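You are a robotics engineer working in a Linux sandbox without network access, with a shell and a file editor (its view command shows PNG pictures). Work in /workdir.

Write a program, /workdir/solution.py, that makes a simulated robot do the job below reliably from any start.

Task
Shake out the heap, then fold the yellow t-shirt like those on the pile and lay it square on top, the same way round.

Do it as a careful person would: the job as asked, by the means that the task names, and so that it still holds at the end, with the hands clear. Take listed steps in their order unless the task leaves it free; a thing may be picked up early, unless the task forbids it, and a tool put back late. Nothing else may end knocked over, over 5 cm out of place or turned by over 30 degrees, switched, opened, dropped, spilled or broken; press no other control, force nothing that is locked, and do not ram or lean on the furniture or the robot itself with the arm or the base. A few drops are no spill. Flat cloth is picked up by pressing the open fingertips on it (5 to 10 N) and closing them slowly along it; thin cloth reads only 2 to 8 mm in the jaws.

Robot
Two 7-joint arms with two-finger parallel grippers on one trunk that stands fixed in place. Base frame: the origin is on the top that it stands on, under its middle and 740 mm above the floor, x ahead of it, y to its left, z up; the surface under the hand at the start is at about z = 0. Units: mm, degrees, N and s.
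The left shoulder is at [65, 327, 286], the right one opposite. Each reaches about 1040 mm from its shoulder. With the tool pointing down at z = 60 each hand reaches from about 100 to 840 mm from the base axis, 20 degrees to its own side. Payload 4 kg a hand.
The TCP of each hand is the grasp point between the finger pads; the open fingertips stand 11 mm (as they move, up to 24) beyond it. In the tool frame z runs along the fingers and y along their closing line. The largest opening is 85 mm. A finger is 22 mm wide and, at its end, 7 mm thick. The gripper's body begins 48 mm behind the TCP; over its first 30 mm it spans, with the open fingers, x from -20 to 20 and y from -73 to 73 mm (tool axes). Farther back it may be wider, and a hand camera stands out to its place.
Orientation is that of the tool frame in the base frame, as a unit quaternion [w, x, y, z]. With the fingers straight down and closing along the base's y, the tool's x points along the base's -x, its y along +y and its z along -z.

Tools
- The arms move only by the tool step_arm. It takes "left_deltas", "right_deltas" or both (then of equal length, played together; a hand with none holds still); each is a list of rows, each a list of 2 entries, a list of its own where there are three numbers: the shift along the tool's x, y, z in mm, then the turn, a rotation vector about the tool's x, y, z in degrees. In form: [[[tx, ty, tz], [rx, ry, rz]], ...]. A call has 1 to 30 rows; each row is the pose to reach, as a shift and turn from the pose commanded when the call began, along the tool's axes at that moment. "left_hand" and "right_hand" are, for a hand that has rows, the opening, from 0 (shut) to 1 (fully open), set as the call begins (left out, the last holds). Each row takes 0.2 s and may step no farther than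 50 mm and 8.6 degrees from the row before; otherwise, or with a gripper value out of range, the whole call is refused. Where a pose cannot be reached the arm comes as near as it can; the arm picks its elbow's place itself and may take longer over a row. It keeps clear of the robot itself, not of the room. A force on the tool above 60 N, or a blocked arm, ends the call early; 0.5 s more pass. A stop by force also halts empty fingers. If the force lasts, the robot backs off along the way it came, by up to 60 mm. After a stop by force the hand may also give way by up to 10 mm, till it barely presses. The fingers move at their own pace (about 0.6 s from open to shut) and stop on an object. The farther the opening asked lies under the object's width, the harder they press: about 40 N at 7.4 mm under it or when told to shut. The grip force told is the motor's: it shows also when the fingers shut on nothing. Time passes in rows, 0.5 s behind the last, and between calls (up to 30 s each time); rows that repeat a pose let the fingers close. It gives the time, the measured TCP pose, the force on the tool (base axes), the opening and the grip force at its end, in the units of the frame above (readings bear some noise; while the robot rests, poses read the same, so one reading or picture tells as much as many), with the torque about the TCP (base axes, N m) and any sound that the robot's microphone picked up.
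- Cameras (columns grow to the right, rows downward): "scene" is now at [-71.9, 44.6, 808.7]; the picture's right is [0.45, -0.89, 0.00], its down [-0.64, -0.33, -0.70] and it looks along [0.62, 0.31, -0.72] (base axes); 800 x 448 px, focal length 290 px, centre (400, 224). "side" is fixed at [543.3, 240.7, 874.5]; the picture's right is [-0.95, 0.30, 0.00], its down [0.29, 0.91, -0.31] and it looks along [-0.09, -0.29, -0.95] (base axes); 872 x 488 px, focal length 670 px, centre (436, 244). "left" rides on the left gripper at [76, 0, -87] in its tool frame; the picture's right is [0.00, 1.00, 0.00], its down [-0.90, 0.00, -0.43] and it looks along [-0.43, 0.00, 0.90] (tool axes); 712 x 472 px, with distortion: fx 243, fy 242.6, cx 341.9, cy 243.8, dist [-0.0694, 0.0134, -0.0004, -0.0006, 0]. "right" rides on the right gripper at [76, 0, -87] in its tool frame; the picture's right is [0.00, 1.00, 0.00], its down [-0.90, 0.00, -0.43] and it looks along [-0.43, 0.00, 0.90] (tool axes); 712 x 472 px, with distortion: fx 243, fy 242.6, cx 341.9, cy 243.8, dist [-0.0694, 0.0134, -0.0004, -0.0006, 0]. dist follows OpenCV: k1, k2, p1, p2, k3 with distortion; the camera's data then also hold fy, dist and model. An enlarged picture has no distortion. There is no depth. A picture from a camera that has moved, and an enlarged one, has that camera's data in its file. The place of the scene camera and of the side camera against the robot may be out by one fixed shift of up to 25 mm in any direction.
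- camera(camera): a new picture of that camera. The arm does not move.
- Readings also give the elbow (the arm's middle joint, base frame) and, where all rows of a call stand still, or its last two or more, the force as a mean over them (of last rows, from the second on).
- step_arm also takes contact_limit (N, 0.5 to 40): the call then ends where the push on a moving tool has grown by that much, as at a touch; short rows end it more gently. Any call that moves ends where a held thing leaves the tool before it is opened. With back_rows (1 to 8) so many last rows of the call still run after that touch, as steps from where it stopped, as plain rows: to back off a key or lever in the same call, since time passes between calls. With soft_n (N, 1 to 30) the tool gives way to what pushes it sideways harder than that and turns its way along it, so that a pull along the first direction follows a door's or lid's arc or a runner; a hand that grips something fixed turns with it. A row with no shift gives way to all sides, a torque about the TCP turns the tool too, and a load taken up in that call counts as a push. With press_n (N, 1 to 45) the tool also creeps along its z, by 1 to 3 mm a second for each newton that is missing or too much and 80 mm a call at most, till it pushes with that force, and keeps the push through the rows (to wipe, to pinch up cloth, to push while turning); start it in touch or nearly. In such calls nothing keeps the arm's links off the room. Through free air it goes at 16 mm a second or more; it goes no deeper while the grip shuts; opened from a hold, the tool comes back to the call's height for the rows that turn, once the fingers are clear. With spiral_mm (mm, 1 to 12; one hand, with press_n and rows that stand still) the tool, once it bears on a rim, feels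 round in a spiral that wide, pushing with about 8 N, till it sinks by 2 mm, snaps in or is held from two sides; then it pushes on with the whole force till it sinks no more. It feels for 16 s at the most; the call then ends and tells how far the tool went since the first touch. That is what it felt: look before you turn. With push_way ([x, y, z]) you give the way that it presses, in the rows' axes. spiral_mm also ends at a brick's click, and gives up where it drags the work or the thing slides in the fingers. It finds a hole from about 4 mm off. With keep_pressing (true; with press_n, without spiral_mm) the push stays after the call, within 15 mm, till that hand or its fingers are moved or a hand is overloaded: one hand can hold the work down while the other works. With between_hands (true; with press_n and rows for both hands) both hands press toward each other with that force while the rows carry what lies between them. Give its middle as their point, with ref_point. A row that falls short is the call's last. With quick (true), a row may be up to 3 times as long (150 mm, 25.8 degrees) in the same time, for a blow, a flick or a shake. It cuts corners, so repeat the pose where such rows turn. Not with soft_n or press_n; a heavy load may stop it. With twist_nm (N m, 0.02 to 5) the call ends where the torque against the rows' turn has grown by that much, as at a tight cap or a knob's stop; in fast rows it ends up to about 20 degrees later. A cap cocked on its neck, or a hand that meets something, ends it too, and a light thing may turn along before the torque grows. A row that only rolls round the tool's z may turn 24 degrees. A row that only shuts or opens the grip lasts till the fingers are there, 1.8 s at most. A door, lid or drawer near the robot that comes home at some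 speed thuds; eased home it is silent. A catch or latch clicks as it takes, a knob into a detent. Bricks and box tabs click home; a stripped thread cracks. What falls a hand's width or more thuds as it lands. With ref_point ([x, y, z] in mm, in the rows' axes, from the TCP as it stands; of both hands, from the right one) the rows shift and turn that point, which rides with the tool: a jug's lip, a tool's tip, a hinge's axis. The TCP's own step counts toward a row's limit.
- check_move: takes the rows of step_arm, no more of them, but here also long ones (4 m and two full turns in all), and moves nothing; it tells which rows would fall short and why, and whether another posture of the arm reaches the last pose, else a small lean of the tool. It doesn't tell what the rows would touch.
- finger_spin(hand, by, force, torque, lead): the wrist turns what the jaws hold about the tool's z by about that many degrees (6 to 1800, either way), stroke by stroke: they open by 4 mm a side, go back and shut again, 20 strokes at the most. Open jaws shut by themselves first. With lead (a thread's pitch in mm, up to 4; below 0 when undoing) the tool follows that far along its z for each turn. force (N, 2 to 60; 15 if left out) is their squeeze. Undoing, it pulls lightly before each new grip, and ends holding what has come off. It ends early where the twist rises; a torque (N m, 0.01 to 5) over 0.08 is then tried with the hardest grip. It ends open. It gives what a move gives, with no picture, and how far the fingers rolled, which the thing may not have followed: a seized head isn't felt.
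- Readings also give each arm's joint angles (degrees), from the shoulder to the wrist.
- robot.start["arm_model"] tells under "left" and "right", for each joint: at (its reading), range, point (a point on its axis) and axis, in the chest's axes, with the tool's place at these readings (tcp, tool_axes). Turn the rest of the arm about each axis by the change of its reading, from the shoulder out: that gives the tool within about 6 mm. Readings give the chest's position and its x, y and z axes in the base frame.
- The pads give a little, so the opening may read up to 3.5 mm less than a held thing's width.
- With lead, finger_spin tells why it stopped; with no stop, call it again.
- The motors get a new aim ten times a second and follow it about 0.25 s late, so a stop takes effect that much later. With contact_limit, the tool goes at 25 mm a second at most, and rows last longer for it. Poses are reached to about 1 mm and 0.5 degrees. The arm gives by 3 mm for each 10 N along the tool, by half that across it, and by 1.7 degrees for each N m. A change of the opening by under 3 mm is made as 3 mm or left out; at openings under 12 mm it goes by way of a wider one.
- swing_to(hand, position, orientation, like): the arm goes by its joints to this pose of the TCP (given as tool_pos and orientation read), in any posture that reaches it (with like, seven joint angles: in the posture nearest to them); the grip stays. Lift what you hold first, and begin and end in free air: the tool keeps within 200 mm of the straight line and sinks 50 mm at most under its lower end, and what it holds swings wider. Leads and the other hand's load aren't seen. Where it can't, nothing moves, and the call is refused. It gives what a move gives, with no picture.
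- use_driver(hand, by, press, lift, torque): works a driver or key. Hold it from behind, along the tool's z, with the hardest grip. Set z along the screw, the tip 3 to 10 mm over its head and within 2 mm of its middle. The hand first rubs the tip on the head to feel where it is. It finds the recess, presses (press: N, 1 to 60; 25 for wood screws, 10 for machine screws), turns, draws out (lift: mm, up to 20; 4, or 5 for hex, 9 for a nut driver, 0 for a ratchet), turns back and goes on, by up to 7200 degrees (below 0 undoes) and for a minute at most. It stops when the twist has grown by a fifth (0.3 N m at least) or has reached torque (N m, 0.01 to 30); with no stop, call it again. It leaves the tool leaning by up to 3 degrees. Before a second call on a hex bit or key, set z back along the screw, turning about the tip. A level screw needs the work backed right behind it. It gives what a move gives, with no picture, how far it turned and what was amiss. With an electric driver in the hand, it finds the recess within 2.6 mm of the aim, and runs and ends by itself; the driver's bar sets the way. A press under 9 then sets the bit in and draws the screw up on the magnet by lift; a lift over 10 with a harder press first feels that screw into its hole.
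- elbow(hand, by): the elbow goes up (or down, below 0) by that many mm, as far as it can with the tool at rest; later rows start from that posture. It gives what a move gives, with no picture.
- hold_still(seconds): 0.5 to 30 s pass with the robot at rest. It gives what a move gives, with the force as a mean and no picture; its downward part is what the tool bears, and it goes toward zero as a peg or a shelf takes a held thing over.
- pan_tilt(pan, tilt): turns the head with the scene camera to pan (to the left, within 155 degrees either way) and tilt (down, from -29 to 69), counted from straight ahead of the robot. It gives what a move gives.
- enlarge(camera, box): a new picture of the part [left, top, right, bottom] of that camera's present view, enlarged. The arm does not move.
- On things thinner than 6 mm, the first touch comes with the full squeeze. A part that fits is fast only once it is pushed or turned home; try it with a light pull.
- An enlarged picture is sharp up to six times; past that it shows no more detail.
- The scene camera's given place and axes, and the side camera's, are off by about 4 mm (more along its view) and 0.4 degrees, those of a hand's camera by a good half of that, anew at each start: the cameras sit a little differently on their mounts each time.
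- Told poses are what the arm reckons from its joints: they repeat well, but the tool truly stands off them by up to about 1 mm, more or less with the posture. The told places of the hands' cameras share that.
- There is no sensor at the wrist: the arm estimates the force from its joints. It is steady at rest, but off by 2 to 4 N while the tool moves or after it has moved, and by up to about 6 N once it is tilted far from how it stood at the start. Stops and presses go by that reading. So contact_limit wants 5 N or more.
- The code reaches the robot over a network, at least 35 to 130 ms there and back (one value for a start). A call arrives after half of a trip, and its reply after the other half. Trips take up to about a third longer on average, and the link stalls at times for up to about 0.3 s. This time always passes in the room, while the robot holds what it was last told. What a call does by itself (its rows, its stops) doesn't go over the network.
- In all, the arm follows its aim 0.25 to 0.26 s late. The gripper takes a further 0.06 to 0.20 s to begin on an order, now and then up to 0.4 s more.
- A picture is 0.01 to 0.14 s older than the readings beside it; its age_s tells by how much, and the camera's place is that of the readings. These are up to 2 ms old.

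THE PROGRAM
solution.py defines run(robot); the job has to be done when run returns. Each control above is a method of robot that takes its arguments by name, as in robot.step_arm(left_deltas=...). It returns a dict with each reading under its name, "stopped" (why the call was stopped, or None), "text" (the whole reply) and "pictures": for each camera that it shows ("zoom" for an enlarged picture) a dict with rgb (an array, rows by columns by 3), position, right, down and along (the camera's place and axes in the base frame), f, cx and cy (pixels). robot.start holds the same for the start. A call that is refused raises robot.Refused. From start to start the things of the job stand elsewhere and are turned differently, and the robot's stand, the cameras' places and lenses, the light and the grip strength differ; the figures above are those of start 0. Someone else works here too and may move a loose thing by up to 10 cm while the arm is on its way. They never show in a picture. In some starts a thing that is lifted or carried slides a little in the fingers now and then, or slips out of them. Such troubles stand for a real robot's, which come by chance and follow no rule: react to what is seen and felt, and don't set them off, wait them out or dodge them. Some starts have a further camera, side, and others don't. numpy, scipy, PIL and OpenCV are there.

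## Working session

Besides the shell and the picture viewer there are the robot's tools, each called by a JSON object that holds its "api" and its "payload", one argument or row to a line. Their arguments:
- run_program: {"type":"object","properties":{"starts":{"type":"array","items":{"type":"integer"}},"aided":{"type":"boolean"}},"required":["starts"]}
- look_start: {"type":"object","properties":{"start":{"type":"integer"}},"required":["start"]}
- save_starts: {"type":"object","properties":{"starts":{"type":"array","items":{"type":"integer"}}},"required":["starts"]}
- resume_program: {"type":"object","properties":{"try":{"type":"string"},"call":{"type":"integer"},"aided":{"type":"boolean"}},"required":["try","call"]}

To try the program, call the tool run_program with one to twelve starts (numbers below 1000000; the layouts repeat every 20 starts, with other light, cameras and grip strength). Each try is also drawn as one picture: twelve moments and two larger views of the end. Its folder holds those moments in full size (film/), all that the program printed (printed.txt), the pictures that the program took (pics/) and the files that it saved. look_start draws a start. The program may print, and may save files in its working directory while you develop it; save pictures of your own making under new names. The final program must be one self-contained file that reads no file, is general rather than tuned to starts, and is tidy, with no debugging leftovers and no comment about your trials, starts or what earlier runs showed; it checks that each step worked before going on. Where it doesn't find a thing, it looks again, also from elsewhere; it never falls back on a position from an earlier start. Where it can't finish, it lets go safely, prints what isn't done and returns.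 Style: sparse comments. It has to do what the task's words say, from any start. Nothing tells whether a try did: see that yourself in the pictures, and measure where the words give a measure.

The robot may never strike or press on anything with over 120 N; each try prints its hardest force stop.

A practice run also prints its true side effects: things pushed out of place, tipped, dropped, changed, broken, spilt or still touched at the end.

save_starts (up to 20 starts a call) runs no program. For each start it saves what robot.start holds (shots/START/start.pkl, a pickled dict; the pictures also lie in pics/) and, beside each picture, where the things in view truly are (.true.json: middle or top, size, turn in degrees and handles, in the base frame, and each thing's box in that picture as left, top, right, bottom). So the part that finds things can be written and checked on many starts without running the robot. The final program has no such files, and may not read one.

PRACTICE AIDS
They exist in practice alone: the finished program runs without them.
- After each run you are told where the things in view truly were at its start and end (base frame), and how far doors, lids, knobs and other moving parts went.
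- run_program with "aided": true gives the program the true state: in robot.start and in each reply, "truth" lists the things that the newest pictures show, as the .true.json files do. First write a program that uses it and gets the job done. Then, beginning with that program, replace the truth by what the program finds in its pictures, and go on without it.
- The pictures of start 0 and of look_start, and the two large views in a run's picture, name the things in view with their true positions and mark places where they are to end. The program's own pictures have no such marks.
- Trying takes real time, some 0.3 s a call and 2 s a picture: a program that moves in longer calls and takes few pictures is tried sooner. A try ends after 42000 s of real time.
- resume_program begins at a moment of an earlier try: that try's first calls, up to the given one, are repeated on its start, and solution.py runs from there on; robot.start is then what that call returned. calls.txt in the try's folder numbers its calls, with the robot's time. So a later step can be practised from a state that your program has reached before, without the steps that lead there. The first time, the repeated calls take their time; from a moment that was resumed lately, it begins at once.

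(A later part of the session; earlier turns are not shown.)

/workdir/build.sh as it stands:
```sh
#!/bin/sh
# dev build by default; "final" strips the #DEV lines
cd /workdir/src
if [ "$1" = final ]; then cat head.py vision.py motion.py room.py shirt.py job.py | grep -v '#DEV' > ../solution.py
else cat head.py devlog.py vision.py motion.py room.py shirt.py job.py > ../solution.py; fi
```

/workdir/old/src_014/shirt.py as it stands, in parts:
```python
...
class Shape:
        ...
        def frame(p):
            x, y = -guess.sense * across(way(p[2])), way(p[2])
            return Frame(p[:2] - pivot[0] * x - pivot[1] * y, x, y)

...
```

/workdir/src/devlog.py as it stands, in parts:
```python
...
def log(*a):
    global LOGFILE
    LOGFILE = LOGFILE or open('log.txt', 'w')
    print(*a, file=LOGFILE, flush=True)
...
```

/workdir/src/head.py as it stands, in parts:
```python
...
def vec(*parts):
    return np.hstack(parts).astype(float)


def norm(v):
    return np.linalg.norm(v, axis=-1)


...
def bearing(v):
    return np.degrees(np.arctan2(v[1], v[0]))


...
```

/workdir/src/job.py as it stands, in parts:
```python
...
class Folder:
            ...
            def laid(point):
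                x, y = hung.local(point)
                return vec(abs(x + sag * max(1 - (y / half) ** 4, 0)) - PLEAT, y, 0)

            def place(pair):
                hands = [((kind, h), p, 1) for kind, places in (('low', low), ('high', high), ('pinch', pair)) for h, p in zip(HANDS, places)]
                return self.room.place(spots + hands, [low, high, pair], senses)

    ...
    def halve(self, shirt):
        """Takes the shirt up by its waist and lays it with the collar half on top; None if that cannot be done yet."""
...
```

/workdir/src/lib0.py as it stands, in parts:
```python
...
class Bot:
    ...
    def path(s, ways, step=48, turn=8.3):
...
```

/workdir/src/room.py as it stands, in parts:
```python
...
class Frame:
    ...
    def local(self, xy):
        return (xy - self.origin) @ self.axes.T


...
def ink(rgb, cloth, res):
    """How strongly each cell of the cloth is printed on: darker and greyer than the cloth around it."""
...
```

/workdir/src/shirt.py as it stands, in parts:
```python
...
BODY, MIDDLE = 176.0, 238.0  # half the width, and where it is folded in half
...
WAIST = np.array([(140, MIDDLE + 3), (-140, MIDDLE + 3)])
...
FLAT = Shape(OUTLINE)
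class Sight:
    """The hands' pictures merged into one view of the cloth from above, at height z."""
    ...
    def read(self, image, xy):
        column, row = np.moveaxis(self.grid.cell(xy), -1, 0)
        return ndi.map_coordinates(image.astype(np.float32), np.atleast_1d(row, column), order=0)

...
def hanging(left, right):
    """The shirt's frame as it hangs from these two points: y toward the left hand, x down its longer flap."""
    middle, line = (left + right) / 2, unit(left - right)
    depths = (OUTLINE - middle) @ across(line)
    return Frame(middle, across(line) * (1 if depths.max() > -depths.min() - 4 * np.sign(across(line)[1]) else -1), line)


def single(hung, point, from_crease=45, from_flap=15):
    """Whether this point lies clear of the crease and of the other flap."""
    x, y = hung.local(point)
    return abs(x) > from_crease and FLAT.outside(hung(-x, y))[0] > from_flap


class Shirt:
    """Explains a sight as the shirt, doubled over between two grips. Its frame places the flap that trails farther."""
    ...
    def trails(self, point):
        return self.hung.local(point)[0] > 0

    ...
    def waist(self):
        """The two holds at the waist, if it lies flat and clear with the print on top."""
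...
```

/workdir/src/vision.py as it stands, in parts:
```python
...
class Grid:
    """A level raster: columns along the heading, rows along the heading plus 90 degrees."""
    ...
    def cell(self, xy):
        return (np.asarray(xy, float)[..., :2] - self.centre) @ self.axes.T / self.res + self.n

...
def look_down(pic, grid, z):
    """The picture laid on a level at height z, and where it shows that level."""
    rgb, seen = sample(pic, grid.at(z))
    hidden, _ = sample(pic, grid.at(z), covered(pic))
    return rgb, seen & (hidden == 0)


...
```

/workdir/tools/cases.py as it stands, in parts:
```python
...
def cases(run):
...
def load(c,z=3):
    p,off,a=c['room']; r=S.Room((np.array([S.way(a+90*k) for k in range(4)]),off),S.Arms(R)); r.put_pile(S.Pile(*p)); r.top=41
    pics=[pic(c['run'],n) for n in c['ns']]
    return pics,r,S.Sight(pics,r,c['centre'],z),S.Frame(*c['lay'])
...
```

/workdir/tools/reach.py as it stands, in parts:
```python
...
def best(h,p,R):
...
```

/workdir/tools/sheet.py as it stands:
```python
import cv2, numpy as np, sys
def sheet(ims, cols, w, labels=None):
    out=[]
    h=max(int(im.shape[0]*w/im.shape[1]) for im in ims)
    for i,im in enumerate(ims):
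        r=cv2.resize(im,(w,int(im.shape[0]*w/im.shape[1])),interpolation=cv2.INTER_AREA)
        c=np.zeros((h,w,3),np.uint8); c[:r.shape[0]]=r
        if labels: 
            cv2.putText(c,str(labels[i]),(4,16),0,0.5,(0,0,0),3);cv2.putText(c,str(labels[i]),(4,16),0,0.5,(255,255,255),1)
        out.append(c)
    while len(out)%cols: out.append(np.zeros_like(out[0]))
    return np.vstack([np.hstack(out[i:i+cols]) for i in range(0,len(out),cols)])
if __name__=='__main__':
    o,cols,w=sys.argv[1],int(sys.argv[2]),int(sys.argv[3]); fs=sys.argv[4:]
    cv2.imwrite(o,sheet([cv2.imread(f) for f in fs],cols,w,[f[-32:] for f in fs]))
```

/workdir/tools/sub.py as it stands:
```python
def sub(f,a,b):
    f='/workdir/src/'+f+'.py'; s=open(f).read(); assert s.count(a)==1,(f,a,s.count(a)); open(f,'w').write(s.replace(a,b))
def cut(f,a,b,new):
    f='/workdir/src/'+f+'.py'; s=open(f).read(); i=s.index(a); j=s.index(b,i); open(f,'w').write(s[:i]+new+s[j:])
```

```bash
cd /workdir && for r in 222 239 231; do echo == $r; grep -v camera runs/017_start$r/log.txt | tail -17 | cut -c1-200; done
```

```text
== 222
  #160 t=278.8 advance/stack 14 L[411. 711. 276.] F[ 0. -2. -0.] w6.7 q[-33.  34.  36.  70. -26.  86. 125.] R[481. 532. 263.] F[ 0.  0. -2.] w4.4 q[ 63.  64.   5.  37. -32.  19. -97.]  
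  #163 t=282.7 advance/stack 11 L[239. 603.  84.] F[2. 0. 0.] w6.7 q[-40.  29.  32. 124. -33.  41. 154.] R[333. 442.  82.] F[ 0.  1. -0.] w4.1 q[  71.   71.   16.   30.  -25.   60. -118.]  
  #166 t=284.3 stack/release 1 L[239. 604.  82.] F[ 0. -0. -0.] w27.8 q[-40.  29.  32. 124. -34.  41. 154.] R[331. 442.  81.] F[-1.  1. -1.] w28.1 q[  71.   70.   16.   31.  -26.   59. -118.]  
  #167 t=286.1 stack/release 5 L[184. 632. 174.] F[-1. -1. -1.] w27.8 q[-42.  18.  40. 116. -20.  57. 152.] R[334. 383. 173.] F[ 0.  0. -1.] w28.1 q[  71.   55.   15.   47.  -24.   59. -114.]  
  #168 t=289.6 stack/pat 14 R[ 433. -504.  354.] F[-1. -1. -2.] w28.1 q[ 3. 15. 38. 83. -9. 85. 10.]  
  #169 t=293.0 stack/pat 14 L[329. 460. 144.] F[-0. -1.  1.] w30.7 q[ 20.  19.  58. 128. -24.  44.  22.]  
  #171 t=294.5 stack/pat 4 L[328. 461.  78.] F[-1. -0.  2.] w30.7 q[  8.  28.  45. 133. -39.  32.  36.]  
  #172 t=295.5 stack/pat 2 L[328. 460. 144.] F[ 1. -0.  1.] w30.7 q[ 20.  19.  59. 128. -24.  44.  22.]  
  #173 t=297.5 stack/pat 3 L[467. 548. 144.] F[-0. -1. -1.] w30.7 q[  3.  38.  50.  99. -33.  59.  26.]  
  #175 t=299.1 stack/pat 4 L[467. 549.  79.] F[-1. -1.  4.] w30.7 q[ -0.  43.  45. 102. -38.  51.  30.]  
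  #176 t=300.2 stack/pat 2 L[467. 547. 143.] F[-1.  0. -0.] w30.7 q[  3.  38.  50.  99. -33.  59.  26.]  
  #177 t=301.1 stacked/view_pile 1 R[ 431. -504.  354.] F[-0.  1. -1.] w28.1 q[ 3. 14. 38. 84. -9. 85. 10.]  
  #178 t=304.3 stacked/view_pile 5 L[229. 488. 363.] F[-1. -0. -0.] w85.1 q[ 20. -28.  33. 113.  20.  83. -33.]  
  #180 t=307.2 stacked/view_pile 3 L[400. 601. 364.] F[ 0. -2.  0.] w85.1 q[ 17.  14.  71.  90. -16.  74.  17.]  
stack [ 5. -1.] 1.0 [215. 222.] 66.0 mark [-12. -45.] out 8
  #182 t=309.4 withdraw 3 L[431. 504. 353.] F[-2. -1. -0.] w85.1 q[ 20.  20.  65.  84. -18.  87.  20.]  
  #183 t=310.4 withdraw 2 R[ 432. -503.  354.] F[0. 1. 0.] w28.1 q[ 3. 14. 38. 84. -9. 84.  9.]  
== 239
  #206 t=333.8 advance/stack 14 L[352. 692. 275.] F[ 1. -2.  3.] w5.7 q[-20.  35.  63.  82. -36.  88. -36.] R[422. 514. 266.] F[-0.  1. -0.] w3.0 q[ 58.  63. -24.  34.  18.  35.  51.]  
  #209 t=337.0 advance/stack 11 L[174. 589.  84.] F[ 2. -1.  2.] w5.7 q[-31.  33.  58. 131. -46.  48.   3.] R[264. 431.  82.] F[ 1. -0.  1.] w3.0 q[ 68.  72. -22.  27.  16.  68.  43.]  
  #212 t=338.4 stack/release 1 L[176. 590.  83.] F[3. 0. 2.] w28.5 q[-31.  34.  58. 131. -46.  48.   3.] R[264. 428.  83.] F[ 1. -0.  0.] w28.1 q[ 68.  71. -22.  30.  16.  65.  43.]  
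  #213 t=340.9 stack/release 6 L[149. 576. 175.] F[ 2. -2. -1.] w28.5 q[-17.  18.  74. 127. -25.  58. -13.] R[290. 323. 174.] F[ 0. -1. -1.] w28.1 q[ 57.  51. -25.  59.  14.  58.  44.]  
  #214 t=344.5 stack/pat 11 R[ 432. -503.  356.] F[0. 0. 0.] w28.1 q[-11.  13.  19.  83.  -4.  85.   4.]  
  #215 t=346.4 stack/pat 6 L[261. 448. 143.] F[1. 0. 1.] w28.5 q[ 10.  14.  48. 132. -13.  47.  18.]  
  #217 t=347.9 stack/pat 4 L[260. 450.  78.] F[-1. -1.  2.] w28.5 q[  0.  25.  40. 138. -28.  33.  33.]  
  #218 t=348.8 stack/pat 2 L[260. 449. 143.] F[-0.  1. -0.] w28.5 q[ 10.  14.  50. 133. -13.  46.  19.]  
  #219 t=350.2 stack/pat 3 L[400. 528. 143.] F[1. 1. 3.] w28.5 q[  1.  28.  44. 111. -25.  51.  26.]  
  #221 t=351.6 stack/pat 4 L[399. 530.  78.] F[ 2. -1.  5.] w28.5 q[ -4.  35.  37. 116. -32.  40.  32.]  
  #222 t=352.6 stack/pat 2 L[400. 529. 144.] F[-0. -1. -1.] w28.5 q[  2.  28.  44. 112. -25.  50.  26.]  
  #223 t=354.1 stacked/view_pile 1 R[ 431. -504.  354.] F[1. 0. 0.] w28.1 q[-11.  13.  19.  83.  -4.  84.   5.]  
  #224 t=355.7 stacked/view_pile 4 L[202. 524. 365.] F[ 1. -0.  2.] w85.1 q[  7. -18.  44. 106.  12.  87. -19.]  
  #226 t=356.8 stacked/view_pile 2 L[340. 580. 362.] F[ 1. -1.  2.] w85.1 q[12. -1. 53. 98.  1. 72. -1.]  
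stack [7. 1.] 0.9 [208. 230.] 66.0 mark [  7. -46.] out 9
  #228 t=358.2 withdraw 3 L[431. 502. 355.] F[-0. -0.  2.] w85.1 q[ 11.  15.  49.  84. -11.  85.  13.]  
  #229 t=359.1 withdraw 2 R[ 432. -503.  354.] F[-0. -0.  0.] w28.1 q[-11.  13.  19.  83.  -4.  84.   4.]  
== 231
  #108 t=191.3 advance/stack 14 L[367. 583. 276.] F[-3. -2. -1.] w5.0 q[-33.  16.  17.  94. -12.  74. 120.] R[424. 405. 274.] F[-2.  1. -1.] w4.3 q[  65.   56.   15.   31.  -22.   64. -123.]  
  #111 t=195.0 advance/stack 11 L[179. 507.  86.] F[-0.  1. -2.] w5.0 q[-51.  20.  16. 139. -19.  32. 152.] R[249. 339.  83.] F[ 1.  0. -0.] w4.3 q[  77.   60.   15.   50.  -20.   65. -130.]  
  #114 t=196.4 stack/release 1 L[179. 508.  84.] F[-2.  1. -1.] w27.7 q[-52.  20.  16. 139. -20.  33. 152.] R[247. 338.  84.] F[ 1. -0. -1.] w28.4 q[  78.   60.   15.   50.  -20.   66. -131.]  
  #115 t=198.8 stack/release 5 L[152. 495. 175.] F[-1. -1. -2.] w27.7 q[-49.   2.  20. 134.  -6.  53. 141.] R[260. 230. 177.] F[ 0. -0. -0.] w28.4 q[  75.   41.   15.   72.  -18.   64. -124.]  
  #116 t=202.2 stack/pat 14 R[ 433. -503.  355.] F[-1.  2. -2.] w28.4 q[  6.  16.  42.  83. -10.  86.  11.]  
  #117 t=205.6 stack/pat 14 L[249. 355. 145.] F[-1. -0. -1.] w30.7 q[-10.  13.   1. 132.  -3.  52.  -6.]  
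  #119 t=207.1 stack/pat 4 L[248. 356.  78.] F[-1. -0. -0.] w30.7 q[-12.  24.   1. 137.  -5.  36.  -3.]  
  #120 t=208.0 stack/pat 2 L[247. 356. 144.] F[-1. -1. -1.] w30.7 q[-11.  13.   2. 132.  -3.  52.  -5.]  
  #121 t=209.2 stack/pat 3 L[394. 416. 144.] F[-2. -1.  0.] w30.7 q[-11.  19.   4. 119.  -2.  43.  -6.]  
  #123 t=210.7 stack/pat 4 L[393. 415.  80.] F[-0. -2.  1.] w30.7 q[-12.  26.   3. 124.  -3.  29.  -4.]  
  #124 t=211.7 stack/pat 2 L[392. 416. 145.] F[-1. -1. -2.] w30.7 q[-12.  18.   4. 120.  -2.  42.  -5.]  
  #125 t=212.4 stacked/view_pile 1 R[ 432. -503.  354.] F[ 0.  1. -1.] w28.4 q[  6.  15.  42.  83. -10.  85.  11.]  
  #126 t=214.0 stacked/view_pile 5 L[253. 470. 364.] F[-0. -0. -1.] w85.1 q[-22.  -3.  13. 100.   1.  93.  -2.]  
  #128 t=215.2 stacked/view_pile 3 L[338. 479. 363.] F[-2. -2. -2.] w85.1 q[-18.  -8.   8. 105.   2.  72.  -2.]  
stack [ 6. -1.] -2.3 [216. 235.] 60.0 mark [ -8. -53.] out 7
  #130 t=216.9 withdraw 4 L[432. 503. 354.] F[-2. -2. -0.] w85.1 q[-18.  13.  10.  83.  -2.  84.   2.]  
  #131 t=217.8 withdraw 2 R[ 432. -503.  353.] F[1. 0. 1.] w28.4 q[  6.  15.  42.  84. -10.  85.  11.]  
```

```bash
cd /workdir && for r in runs/016_* runs/017_*; do grep -v '^  #' $r/log.txt | grep -A3 "^shirt fit" | grep -B2 "waist" | cut -c1-110 | tr '\n' ' ' | sed "s/ -- /\n/g; s/^/${r:5} /"; echo; done | grep -v '^$'
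```

```text
016_start200 shirt fit 0.86 [153.  19.] [-141.  421.] up True [200. 387.] [245. 361.] [135. 421.] [155.  21.]e [-141.  421.    waist False [0.17, 0.19, 0.0, 0.0, 1.0, 0.7, 0.48]
-- shirt fit 0.94 [195. 394.] [-243.  352.] up True [155.  21.] [155.  75.]    waist True [0.0, 0.0, 0.7, 0.6, 0.0, 0.02, 1.0] 
016_start201 shirt fit 0.95 [ 9. 19.] [  3. 448.] up True [  3. 448.]right    waist False [0.01, 0.0, 0.0, 1.0, 0.54, 0.0, 0.6]
-- shirt fit 0.82 [33. 19.] [-21. 451.] up True [-155.   21.] [245. 361.] [-155.   75.] [33. 19.]left    waist False [0.17, 0.22, 0.0, 0.0, 1.0, 0.08, 0.02] 
016_start202 shirt fit 0.94 [153.  19.] [-237.  370.] up True [200. 387.] [245. 361.] [-135.  421.] [155.  21.]e [-237.  37    waist False [0.01, 0.0, 0.44, 0.0, 0.42, 0.64, 0.15]
-- shirt fit 0.96 [200. 387.] [-237.  370.] up True [155.  21.] [-155.   21.] [-155.   75.]    waist True [0.0, 0.0, 0.38, 1.0, 0.0, 0.0, 1.0] 
016_start203 shirt fit 0.96 [240. 346.] [-213.  382.] up True [155.  75.] [245. 361.]e [-213.  382.]right    waist True [0.0, 0.0, 1.0, 0.28, 0.0, 0.0, 0.06]
-- shirt fit 0.96 [245. 361.] [-213.  382.] up True [155.  21.] [155.  75.] [245. 361.]e    waist True [0.0, 0.0, 1.0, 0.94, 0.0, 0.0, 0.02] 
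016_start204 shirt fit 0.88 [153.  19.] [-165.  409.] up True [200. 387.] [245. 361.] [135. 421.] [155.  21.]e [-165.  409.    waist False [0.12, 0.06, 0.32, 0.0, 0.58, 0.3, 0.72]
-- shirt fit 0.92 [200. 387.] [-165.  409.] up True [-155.   21.] [-155.   75.]    waist True [0.04, 0.03, 0.0, 1.0, 0.74, 0.0, 0.71] 
016_start206 -- shirt fit 0.94 [-155.   21.] [155.  21.] up True [200. 387.] [-200.  387.] [-245.  361.] [155.  75.] [135. 421    waist True [0.02, 0.01, 0.16, 0.36, 0.02, 0.0, 0.8]
-- shirt fit 0.96 [-200.  387.] [200. 387.] up True [155.  21.] [155.  75.] [-155.   75.] [-245.  361.]e [245. 36    waist True [0.0, 0.0, 0.58, 1.0, 0.0, 0.0, 0.13]
-- shirt fit 0.91 [-155.   75.] [155.  21.] up True [200. 387.] [135. 421.] [-135.  421.] [155.  21.]e    waist True [0.04, 0.0, 0.46, 0.0, 0.0, 0.0, 0.97] 
016_start207 shirt fit 0.94 [129.  19.] [-21. 451.] up True [-200.  387.] [-155.   21.] [-245.  361.] [-155.   75.] [-135.     waist False [0.0, 0.0, 0.0, 0.18, 0.0, 0.06, 0.53]
-- shirt fit 0.97 [-155.   21.] [-200.  387.] up True [200. 387.] [245. 361.] [155.  75.] [135. 421.]    waist True [0.0, 0.0, 1.0, 0.22, 0.0, 0.14, 0.79] 
016_start208 shirt fit 0.94 [153.  19.] [-237.  370.] up True [155.  21.]e [-237.  370.]right    waist False [0.0, 0.0, 1.0, 0.0, 0.0, 0.96, 0.0]
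-- shirt fit 0.97 [159.  85.] [-237.  370.] up True [-135.  421.] [159.  85.]left [-245.  361.]e    waist False [0.0, 0.0, 0.14, 0.0, 0.5, 0.56, 0.97]
-- shirt fit 0.94 [200. 387.] [-237.  370.] up True [155.  75.]    waist True [0.0, 0.0, 0.82, 0.72, 0.0, 0.0, 0.82] 
016_start209 -- shirt fit 0.82 [135. 421.] [-165.  409.] up True [155.  21.] [155.  75.]    waist True [0.15, 0.13, 1.0, 0.0, 0.0, 0.04, 0.71]
-- shirt fit 0.94 [153.  19.] [-141.  421.] up True [200. 387.] [245. 361.] [135. 421.] [153.  19.]left    waist False [0.0, 0.0, 0.0, 0.0, 0.96, 0.0, 0.68] 
016_start212 shirt fit 0.93 [159.  37.] [-69. 448.] up True [-155.   21.] [-155.   75.] [155.  21.]e [-69. 448.]right    waist False [0.0, 0.0, 0.0, 0.76, 1.0, 0.18, 0.87]
-- shirt fit 0.86 [155.  21.] [-155.   75.] up True [135. 421.] [155.  21.]e    waist True [0.08, 0.03, 0.38, 0.0, 0.26, 0.54, 0.74]
-- shirt fit 0.87 [159.  61.] [-141.  421.] up True [155.  21.]e [-141.  421.]right    waist False [0.09, 0.1, 0.0, 0.0, 1.0, 1.0, 0.92] 
016_start215 shirt fit 0.93 [129.  19.] [-213.  382.] up True [200. 387.] [245. 361.] [135. 421.] [155.  21.]e [-213.  382.    waist False [0.0, 0.0, 1.0, 0.0, 0.0, 1.0, 0.24]
-- shirt fit 0.95 [200. 387.] [-213.  382.] up True [155.  21.] [-155.   21.] [-155.   75.] [245. 361.]e    waist True [0.0, 0.0, 0.38, 1.0, 0.0, 0.0, 1.0] 
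016_start217 shirt fit 0.92 [ 9. 19.] [-21. 451.] up True [-21. 451.]right    waist False [0.01, 0.0, 0.94, 0.0, 0.0, 0.88, 0.18]
-- shirt fit 0.97 [33. 19.] [  3. 448.] up True [33. 19.]left    waist False [0.0, 0.0, 0.0, 0.72, 0.0, 0.0, 0.43]
-- shirt fit 0.94 [ 9. 19.] [ 27. 454.] up True [ 27. 454.]right    waist False [0.01, 0.0, 0.0, 0.7, 0.0, 0.0, 0.14] 
017_start222 shirt fit 0.91 [200. 387.] [-213.  382.] up True [155.  21.] [155.  75.] [-155.   75.] [245. 361.]e [-245.  36    ink 565    waist [0.0, 0.0, 0.74, 1.0, 0.0, 0.0, 0.94] [  9. 238.] 
017_start224 shirt fit 0.92 [135. 421.] [-165.  409.] up True [155.  21.] [155.  75.]    ink 1020    waist [0.02, 0.0, 1.0, 0.0, 0.0, 0.0, 0.37] [ 11. 270.]
shirt fit 0.89 [159.  37.] [200. 387.] up True    ink 314    waist [0.1, 0.08, 0.0, 0.12, 1.0, 0.28, 0.77] [-59. 216.] 
017_start225 shirt fit 0.87 [135. 421.] [-165.  409.] up True [155.  21.] [155.  75.]    ink 2099    waist [0.06, 0.06, 1.0, 0.0, 0.0, 0.0, 0.43] [  9. 275.] 
017_start226 shirt fit 0.95 [200. 387.] [-200.  387.] up True [-155.   21.] [155.  75.] [-155.   75.] [245. 361.]e [-245.      ink 1693    waist [0.0, 0.0, 1.0, 1.0, 0.0, 0.0, 0.37] [ -9. 261.] 
017_start231 shirt fit 0.93 [200. 387.] [-213.  382.] up True [155.  21.] [-155.   21.] [155.  75.] [-155.   75.] [245. 361    ink 284    waist [0.0, 0.0, 1.0, 1.0, 0.0, 0.0, 0.99] [ 22. 251.] 
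017_start233 shirt fit 0.93 [155.  21.] [200. 387.] up True [-155.   21.] [-155.   75.] [155.  21.]e    ink 1091    waist [0.0, 0.0, 0.0, 1.0, 0.98, 0.0, 0.74] [-30. 279.]
shirt fit 0.92 [155.  21.] [-155.   21.] up True [155.  75.] [-155.   75.] [135. 421.] [155.  21.]e [-155.   2    ink 2023    waist [0.03, 0.0, 1.0, 0.98, 0.0, 0.0, 0.77] [ -7. 309.] 
017_start236 shirt fit 0.89 [245. 361.] [-189.  397.] up True [-155.   21.] [-155.   75.] [245. 361.]e [-245.  361.]e    ink 2051    waist [0.03, 0.0, 0.02, 0.98, 0.0, 0.0, 0.1] [-17. 283.]
shirt fit 0.93 [155.  21.] [-155.   21.] up True [155.  75.] [-155.   75.] [-135.  421.] [155.  21.]e [-155.      ink 1854    waist [0.03, 0.0, 1.0, 0.58, 0.0, 0.0, 0.34] [ 20. 310.] 
017_start238 shirt fit 0.85 [135. 421.] [-165.  409.] up True [155.  21.] [155.  75.]    ink 387    waist [0.12, 0.12, 1.0, 0.0, 0.0, 0.1, 0.53] [ -6. 295.] 
017_start239 shirt fit 0.96 [-200.  387.] [-159.   43.] up True [135. 421.] [-135.  421.] [-155.   21.]e    ink 2622    waist [0.01, 0.0, 0.0, 1.0, 0.0, 0.0, 0.99] [  5. 295.] 
```

```bash
cd /workdir && cat tools/cases.py; cat tools/looks.py; cat tools/look1.py; grep -v '^  #' runs/016_start203/log.txt | grep -v sight | cut -c1-200 | tail -22
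```

```text
"every look after a lay in a run's log, as a test case"
import sys,re,ast,pickle,numpy as np; sys.path[:0]=['/workdir','/workdir/tools']
import solution as S; from tops import pic; from looks import index
S.log=lambda *a:None
class R: start=pickle.load(open('/workdir/shots/0/start.pkl','rb'))
V=lambda s:np.array(s.split(),float)
def cases(run):
    L,P=index(run); sp=[]; ns=[]; T=None; out=[]; held={}; poses={}
    for i,l in enumerate(L):
        m=re.match(r'pile \[(.*?)\] (\S+) \[(.*?)\] (\S+) table \[(.*?)\] (\S+)',l)
        if m: rm=(S.vec(V(m[1]),float(m[2]),V(m[3]),float(m[4])),V(m[5]),float(m[6]))
        m=re.search(r' t=(\S+)',l)
        if m: t=float(m[1])
        if re.search(r'/spread \d+ L',l): sp.append([V(v) for v in re.findall(r' [LR]\[([^\]]*)\]',l)]); ns=[]; rel=None
        if 'spread/release' in l and rel is None: rel=re.findall(r' ([LR])\[',l)
        if 'look/view' in l: looking=True
        elif i not in P and 'TRUE' not in l: looking=False
        if i in P and looking: ns.append(P[i])
        m=re.search(r'truth (\[\[.*?\]\]) (\[.*?\])',l)
        if m: T=np.array(ast.literal_eval(m[1])+[ast.literal_eval(m[2])],float)
        m=re.search(r'sight \d+ \[(.*?)\]',l)
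        if m and len(sp)>1 and ns:
            l0,r0=sp[-1]; o=(l0+r0)[:2]/2; y=S.unit((l0-r0)[:2]); x=S.across(y); x=x*np.sign(x@((sp[-2][0]+sp[-2][1])[:2]/2-o))
            span=float(re.findall(r'\nspan (\d+)','\n'.join(L[:i]))[-1]); nxt=' '.join(L[i+1:i+7])
            kind='half' if any('halve/spread' in x for x in L[max(i-45,0):i]) and span<300 else 'ends' if len(rel)==1 or any('by_ends' in x for x in L[i-22:i]) else 'pair'
            g=re.search(r'shirt fit \S+ \[(.*?)\] \[(.*?)\]',nxt)
            out.append(dict(run=run,t=t,ns=ns,lay=(o,x,y),span=span,kind=kind,centre=V(m[1]),room=rm,truth=T,grips=(V(g[1]),V(g[2])) if g else None,
                            held={h:p[:2] for h,p in zip(S.HANDS,sp[-1]) if h[0].upper() not in rel})); sp=[]; ns=[]
    return out
def load(c,z=3):
    p,off,a=c['room']; r=S.Room((np.array([S.way(a+90*k) for k in range(4)]),off),S.Arms(R)); r.put_pile(S.Pile(*p)); r.top=41
    pics=[pic(c['run'],n) for n in c['ns']]
    return pics,r,S.Sight(pics,r,c['centre'],z),S.Frame(*c['lay'])
if __name__=='__main__':
    for a in sys.argv[1:]:
        for c in cases(a): print(a,c['t'],c['kind'],c['ns'],c['span'],c['grips'],list(c['held']))
"looks.py out [r= h= cols=] start...: top view of every look after a lay"
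import sys,glob,re,numpy as np,cv2; sys.path[:0]=['/workdir','/workdir/tools']
import solution as S; from tops import pic,top; from sheet import sheet
def index(run):
    L=open(f'/workdir/runs/{run}/log.txt').read().split('\n')
    P=sorted(f.split('/')[-1][:3] for f in glob.glob(f'/workdir/runs/{run}/pics/*.png') if '/000_' not in f)
    cams=[i for i,l in enumerate(L) if re.match(r'  #\d+ (camera|enlarge)',l)]
    return L,dict(zip(cams,P))
if __name__=='__main__':
    o=dict(r=1.9,h=400,cols=4,key='look/view'); ims=[]; lab=[]
    for a in sys.argv[2:]:
        if '=' in a: k,v=a.split('='); o[k]=v; continue
        L,P=index(a); n=0
        for i,l in enumerate(L):
            if o['key'] in l:
                ns=[]; j=i+1
                while j<len(L) and (j in P or 'TRUE' in L[j]):
                    if j in P: ns.append(P[j])
                    j+=1
                m=next(filter(None,(re.search(r'sight \d+ \[\s*(\S+)\s+(\S+)\]',x) for x in L[j:j+8])),None)
                if not m or not ns or 'not where' in ' '.join(L[j:j+2]): continue
                ims.append(top([pic(a,n) for n in ns],[float(m[1]),float(m[2])],float(o['h']),float(o['r']),4)); lab.append(a[9:]+' '+l.split()[1]+' '+','.join(ns))
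    cv2.imwrite(sys.argv[1],sheet(ims,int(o['cols']),ims[0].shape[1],lab))
"look1.py out [r= h= cols=] run:time ...: top view of the look nearest that time, with true corners (hem red, sleeves blue, neck green; z noted)"
import sys,re,ast,numpy as np,cv2; sys.path[:0]=['/workdir','/workdir/tools']
import solution as S; from tops import pic,top; from sheet import sheet; from looks import index
o=dict(r=1.3,h=330,cols=3); ims=[]; lab=[]
for a in sys.argv[2:]:
    if '=' in a: k,v=a.split('='); o[k]=v; continue
    a,t=a.split(':'); L,P=index(a); r,h=float(o['r']),float(o['h'])
    S_=[i for i,l in enumerate(L) if re.match(r'\s+sight',l)]
    def when(i): return float(next(re.search(r't=(\S+)',l)[1] for l in L[i::-1] if ' t=' in l))
    i=min(S_,key=lambda i:abs(when(i)-float(t))); m=re.search(r'sight \d+ \[\s*(\S+)\s+(\S+)\]',L[i]); c=[float(m[1]),float(m[2])]
    ns=[j for j in range(i-1,i-9,-1) if j in P and re.search('camera (left|right)',L[j])][:2]
    im=top([pic(a,P[j]) for j in ns],c,h,r,4); px=lambda p:(int((c[1]+h-p[1])/r),int((c[0]+h-p[0])/r))
    tr=re.search(r'truth (\[\[.*?\]\]) (\[.*?\])',L[ns[0]])
    if tr:
        for p,col in zip(ast.literal_eval(tr[1])+[ast.literal_eval(tr[2])],[(0,0,255)]*2+[(255,0,0)]*2+[(0,160,0)]): cv2.circle(im,px(p),4,col,-1); cv2.putText(im,str(p[2]),np.add(px(p),(6,0)).tolist(),0,.45,col,1)
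    for g in [x for x in L[i:i+12] if 'pinch 3' in x and re.search(r'w[\d]\.',x)][:1]:
        for q in re.findall(r' [LR]\[([^\]]*)\]',g): cv2.circle(im,px(np.array(q.split(),float)),7,(0,0,0),1)
    ims.append(im); lab.append(f'{a[9:]} t={when(i)}')
cv2.imwrite(sys.argv[1],sheet(ims,int(o['cols']),ims[0].shape[1],lab))
plan tail right right 0.0 [430. 170.] -135
plan tail right left 0.2 [550. 220.] -140
plan ends right 1.9 [390. 190.] -10 1.0
span 483
   neck 9.9
   ink 1678
shirt fit 0.96 [240. 346.] [-213.  382.] up True [155.  75.] [245. 361.]e [-213.  382.]right
   waist True [0.0, 0.0, 1.0, 0.28, 0.0, 0.0, 0.06]
   pairs 17.2[245. 361.][-213.  382.]1
span 491
   neck 7.8
   ink 1673
shirt fit 0.96 [245. 361.] [-213.  382.] up True [155.  21.] [155.  75.] [245. 361.]e
   waist True [0.0, 0.0, 1.0, 0.94, 0.0, 0.0, 0.02]
   pairs 58.9[245. 361.][155.  75.]1 63.5[245. 361.][155.  21.]1
LOST the cloth could not be pinched
plan tail left right 0.1 [290. 240.] -95
plan tail right left 0.6 [580. 200.] -145
plan ends right 2.4 [390. 190.] -10 1.0
span 495
   neck 16.0
   ink 18
```

```bash
cd /workdir && cat > /tmp/t7.py <<'EOF'
import sys,glob,os; sys.path[:0]=['/workdir','/workdir/tools']
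from cases import *; import cv2; from sheet import sheet
ims=[];lab=[]
for run in sorted(os.path.basename(p) for p in glob.glob('/workdir/runs/01[67]_*')):
    for c in cases(run):
        if c['kind']=='half' or c['grips'] is None: continue
        g=c['grips']; hung=S.hanging(*g)
        if not all(hung.local(w)[0]>0 and S.single(hung,w,10,-10) for w in S.WAIST): continue
        if abs(hung.y[0])<.9: continue
        pics,room,sight,lay=load(c)
        meant=tuple(g) if c['kind']=='pair' else None
        sh=S.Shirt(sight,lay,c['span'],meant); f=sh.frame
        w=sight.ink[sight.cloth]*(S.norm(sight.points-f.place(S.PRINT))<110)*6.25; y=f.local(sight.points)[:,1]; o=np.argsort(y); cum=np.cumsum(w[o])
        low=y[o][np.searchsorted(cum,120)] if cum[-1]>170 else np.nan
        T=f.local(c['truth'][:,:2]) if c['truth'] is not None else None
        # hide the hem
        cut=f.local(sight.grid.xy)[...,1]<45; real=room.inside; 
        room.inside=lambda xy:np.minimum(real(xy),f.local(xy)[...,1]-45) if g[0][1]>238 else real(xy)
        s2=S.Shirt(S.Sight(pics,room,c['centre'],3),lay,c['span'],meant)
        print(run[9:],c['t'],g[0],g[1],'fit',round(sh.fit,2),'ink',round(cum[-1]),'low',round(low,0),'hem y',None if T is None else T[:2,1].round(),'hidden: waist moves',f.local(s2.frame.place(S.WAIST))[:,1].round()-241,'ok' if sh.waist() else '-')
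        G=S.Grid(f(0,238),330,1.9,S.bearing(f.y)-90); im=np.zeros(G.xy.shape[:2]+(3,),np.uint8); best=np.full(G.xy.shape[:2],np.inf)
        for p in pics:
            rgb,seen=S.look_down(p,G,3); a=S.norm(G.xy-p['position'][:2]); t=seen&(a<best); im[t]=rgb[t][:,::-1]; best[t]=a[t]
        cv2.polylines(im,[G.cell(f.place(S.OUTLINE)).round().astype(np.int32)],True,(255,0,0),1)
        for q in S.WAIST: cv2.circle(im,tuple(G.cell(f.place(q)).astype(int).tolist()),3,(0,0,255),-1)
        ims.append(np.ascontiguousarray(im[::-1])); lab.append(f"{run[9:]} {c['t']} {'ok' if sh.waist() else '-'}")
cv2.imwrite('/tmp/s.png',sheet(ims,5,ims[0].shape[1],lab))
EOF
python /tmp/t7.py
```

```text
200 145.2 [195. 394.] [-243.  352.] fit 0.94 ink 2357 low 251.0 hem y [-2.  1.] hidden: waist moves [20.  4.] ok
202 143.8 [200. 387.] [-237.  370.] fit 0.96 ink 3349 low 239.0 hem y [6. 2.] hidden: waist moves [10.  5.] ok
203 100.3 [240. 346.] [-213.  382.] fit 0.96 ink 2504 low 233.0 hem y [112. -11.] hidden: waist moves [22. 29.] ok
203 134.5 [245. 361.] [-213.  382.] fit 0.96 ink 2731 low 235.0 hem y [ 45. -10.] hidden: waist moves [1. 1.] ok
204 145.6 [200. 387.] [-165.  409.] fit 0.92 ink 2514 low 223.0 hem y [-0. 11.] hidden: waist moves [52. 49.] -
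206 179.5 [-155.   21.] [155.  21.] fit 0.93 ink 2524 low 277.0 hem y [64. 80.] hidden: waist moves [0. 0.] ok
206 213.8 [-200.  387.] [200. 387.] fit 0.95 ink 2500 low 239.0 hem y [-3. 21.] hidden: waist moves [7. 7.] ok
206 246.8 [-155.   75.] [155.  21.] fit 0.91 ink 2818 low 241.0 hem y [  8. 121.] hidden: waist moves [0. 0.] ok
208 242.9 [200. 387.] [-237.  370.] fit 0.95 ink 5 low nan hem y [ 7. 14.] hidden: waist moves [ -5. -26.] -
209 141.4 [135. 421.] [-165.  409.] fit 0.81 ink 777 low 259.0 hem y [32. -2.] hidden: waist moves [-145. -118.] -
212 148.6 [155.  21.] [-155.   75.] fit 0.83 ink 2457 low 262.0 hem y [104.  81.] hidden: waist moves [0. 0.] -
215 142.5 [200. 387.] [-213.  382.] fit 0.95 ink 2806 low 244.0 hem y [ 3. 14.] hidden: waist moves [17. 18.] ok
222 224.6 [200. 387.] [-213.  382.] fit 0.91 ink 570 low 226.0 hem y [ 4. 10.] hidden: waist moves [ -9. -29.] ok
224 143.6 [135. 421.] [-165.  409.] fit 0.92 ink 1012 low 244.0 hem y [30. -2.] hidden: waist moves [21.  4.] ok
225 150.4 [135. 421.] [-165.  409.] fit 0.86 ink 2116 low 234.0 hem y [ 70. -15.] hidden: waist moves [40. 64.] -
226 147.5 [200. 387.] [-200.  387.] fit 0.96 ink 1650 low 241.0 hem y [ 4. 22.] hidden: waist moves [-1. -1.] ok
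230 146.3 [135. 421.] [-165.  409.] fit 0.66 ink 1375 low 250.0 hem y [72. -7.] hidden: waist moves [ -68. -135.] -
231 138.0 [200. 387.] [-213.  382.] fit 0.93 ink 283 low 250.0 hem y [-1.  2.] hidden: waist moves [ -8. -20.] ok
233 243.3 [155.  21.] [-159.  163.] fit 0.82 ink 1 low nan hem y [ 23. 230.] hidden: waist moves [0. 0.] -
233 305.8 [155.  21.] [-155.   21.] fit 0.92 ink 2019 low 269.0 hem y [-3. 10.] hidden: waist moves [0. 0.] ok
234 141.4 [135. 421.] [-165.  409.] fit 0.76 ink 834 low 227.0 hem y [ 48. -11.] hidden: waist moves [-43. -73.] -
236 146.8 [245. 361.] [-189.  397.] fit 0.88 ink 2040 low 252.0 hem y [  5. 133.] hidden: waist moves [74. 76.] ok
236 220.6 [155.  21.] [-155.   21.] fit 0.94 ink 1875 low 269.0 hem y [ 6. 13.] hidden: waist moves [0. 0.] ok
238 146.8 [135. 421.] [-165.  409.] fit 0.84 ink 391 low 271.0 hem y [96. -7.] hidden: waist moves [-10. -20.] -
```

View /tmp/s.png

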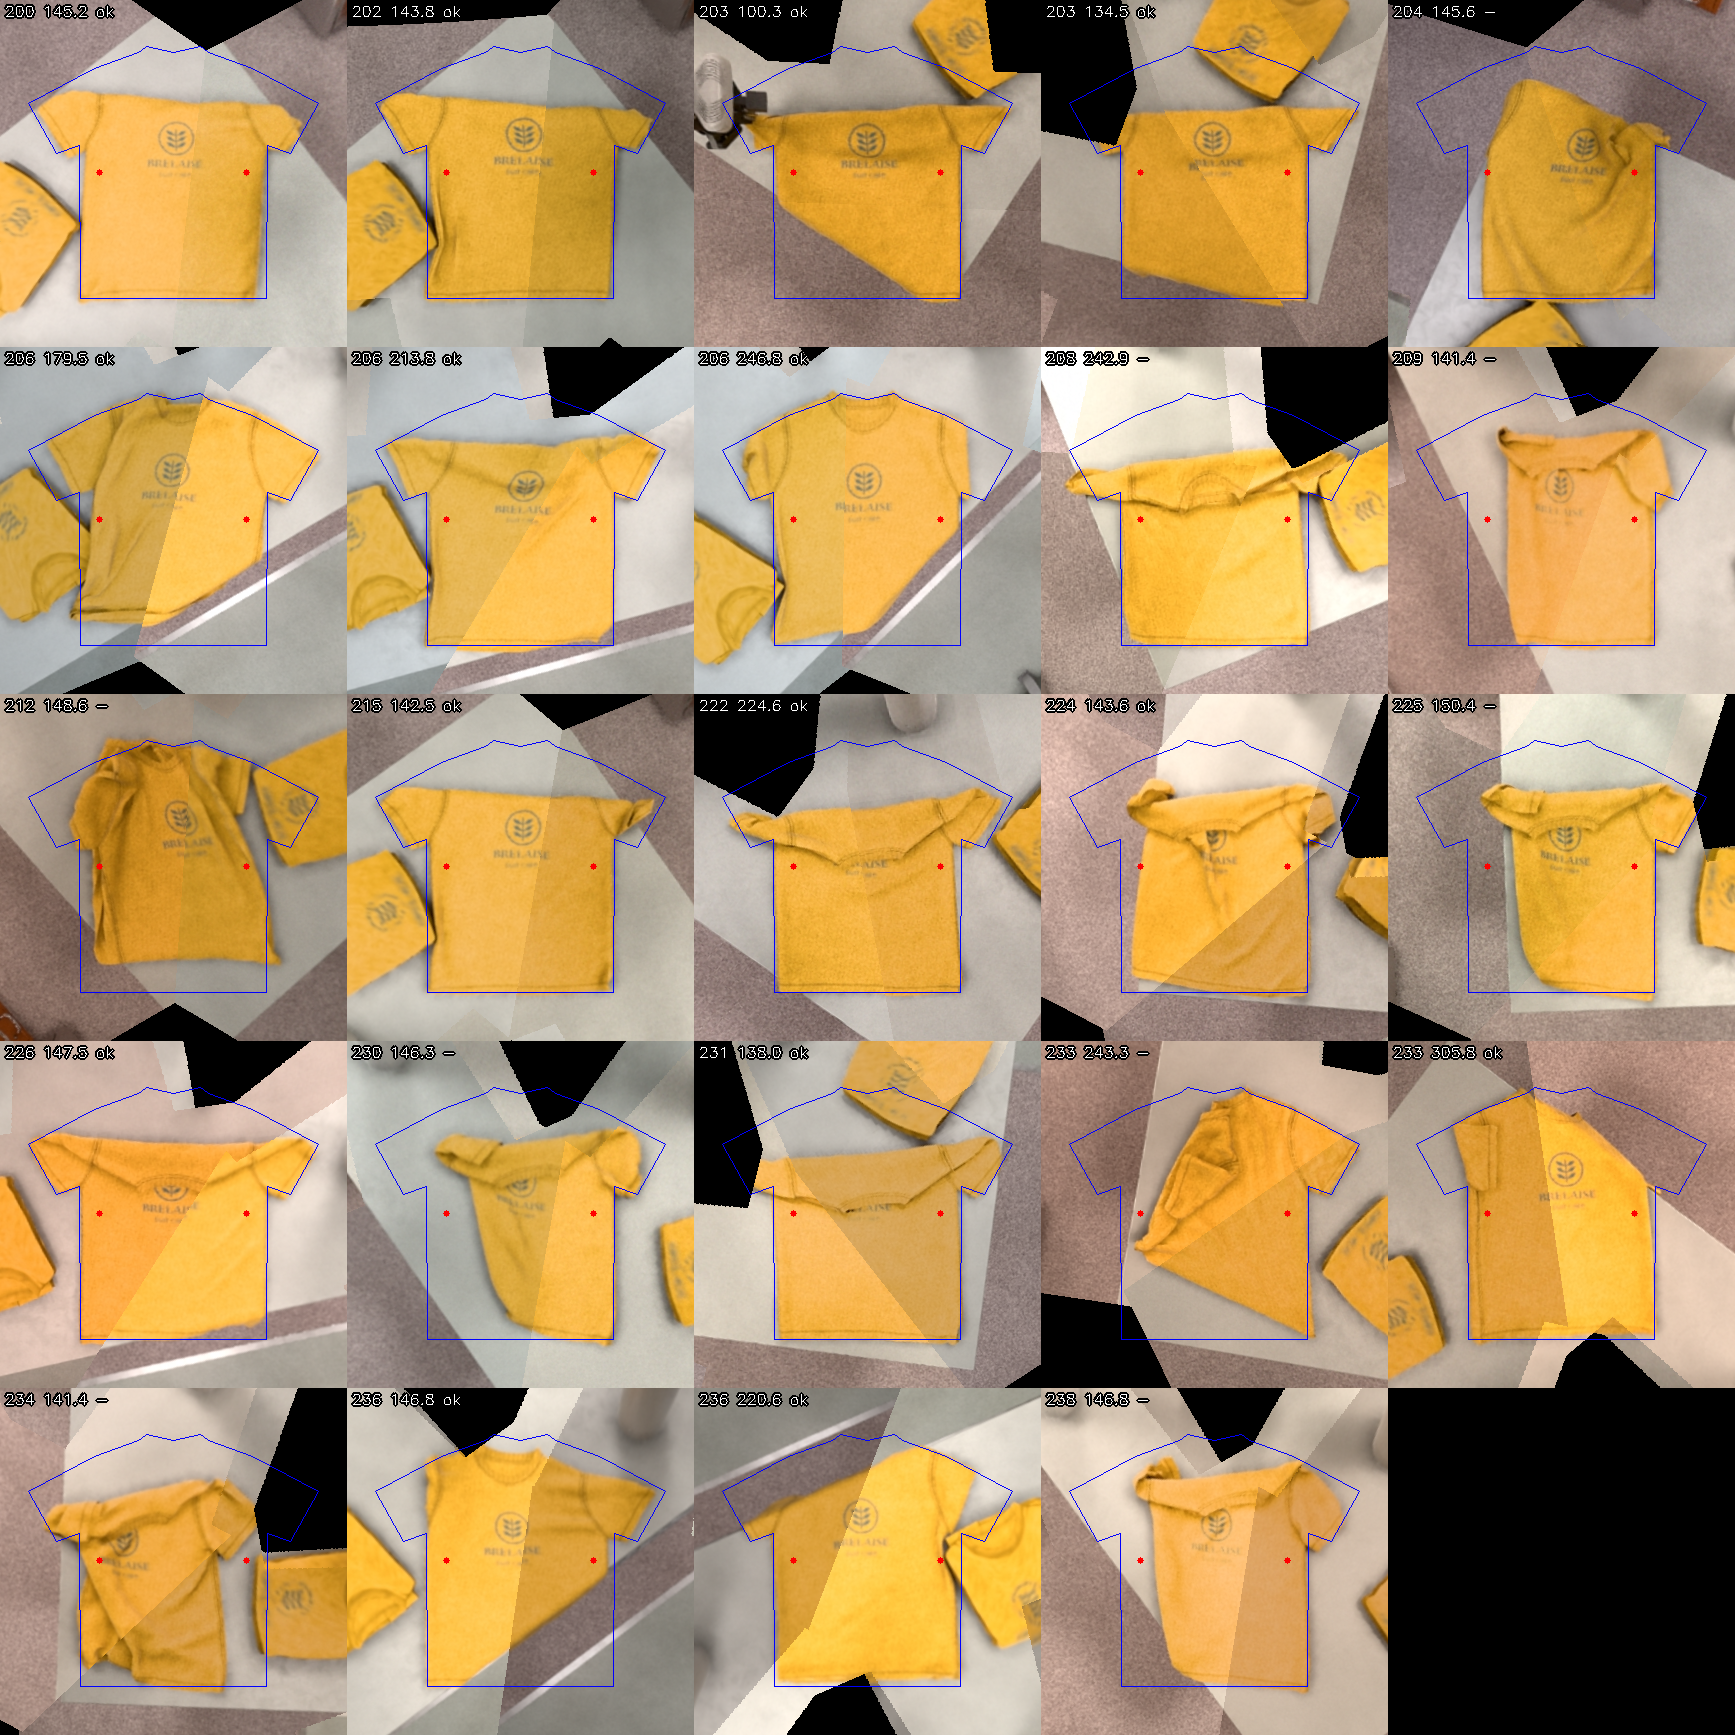

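```bash
cd /workdir && cat > /tmp/ed.py <<'EOF'
import sys; sys.path.insert(0,'/workdir/tools')
from sub import sub,cut
cut('shirt','    def waist(self):','        x, y = frame.local(sight.rim).T\n        holds = []','''    def waist(self):
        """The two holds at the waist, if it lies flat and clear."""
        sight, frame, core = self.sight, self.frame, FLAT.core[self.hung.local(FLAT.core)[:, 0] > 45]
        if self.fit < .85 or not all(self.trails(w) and single(self.hung, w, 10, -10) for w in WAIST):
            return None
        bare = sight.read(sight.bare, frame.place(core))
        band = (np.abs(core[:, 1] - MIDDLE + 40) < 90) & (np.abs(core[:, 0]) < BODY - 15)
        seams = [frame.place(np.linspace((side * BODY, 70), (side * BODY, MIDDLE), 50)) for side in (1, -1)]
        log('   waist', np.round([bare.mean(), bare[band].mean(), *map(sight.traced, seams), *map(sight.crossed, seams)], 2).tolist())  #DEV
        if bare.mean() > .14 or bare[band].mean() > .04 or max(map(sight.crossed, seams)) > .45 or max(map(sight.traced, seams)) < .25:
            return None
''')
sub('job',"        lay = self.halve(shirt)\n","        lay = self.halve(shirt) if face_up else None\n")
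sub('room',"""                'taut':""","""                'seen': np.clip((30 - edge) / 30, 0, 1),
                'taut':""")
sub('job',"""            spots += [('rim',""","""            spots += [('seen', laid(vec(x, 0)), 2) for x in (-BODY, -BODY / 2, BODY / 2, BODY)]
            spots += [('rim',""")
EOF
python /tmp/ed.py && ./build.sh && python tools/plans2.py 3 4 5 7 8 9 13 14 16 17 18 19 6 11 2
```

```text
(no output)
```

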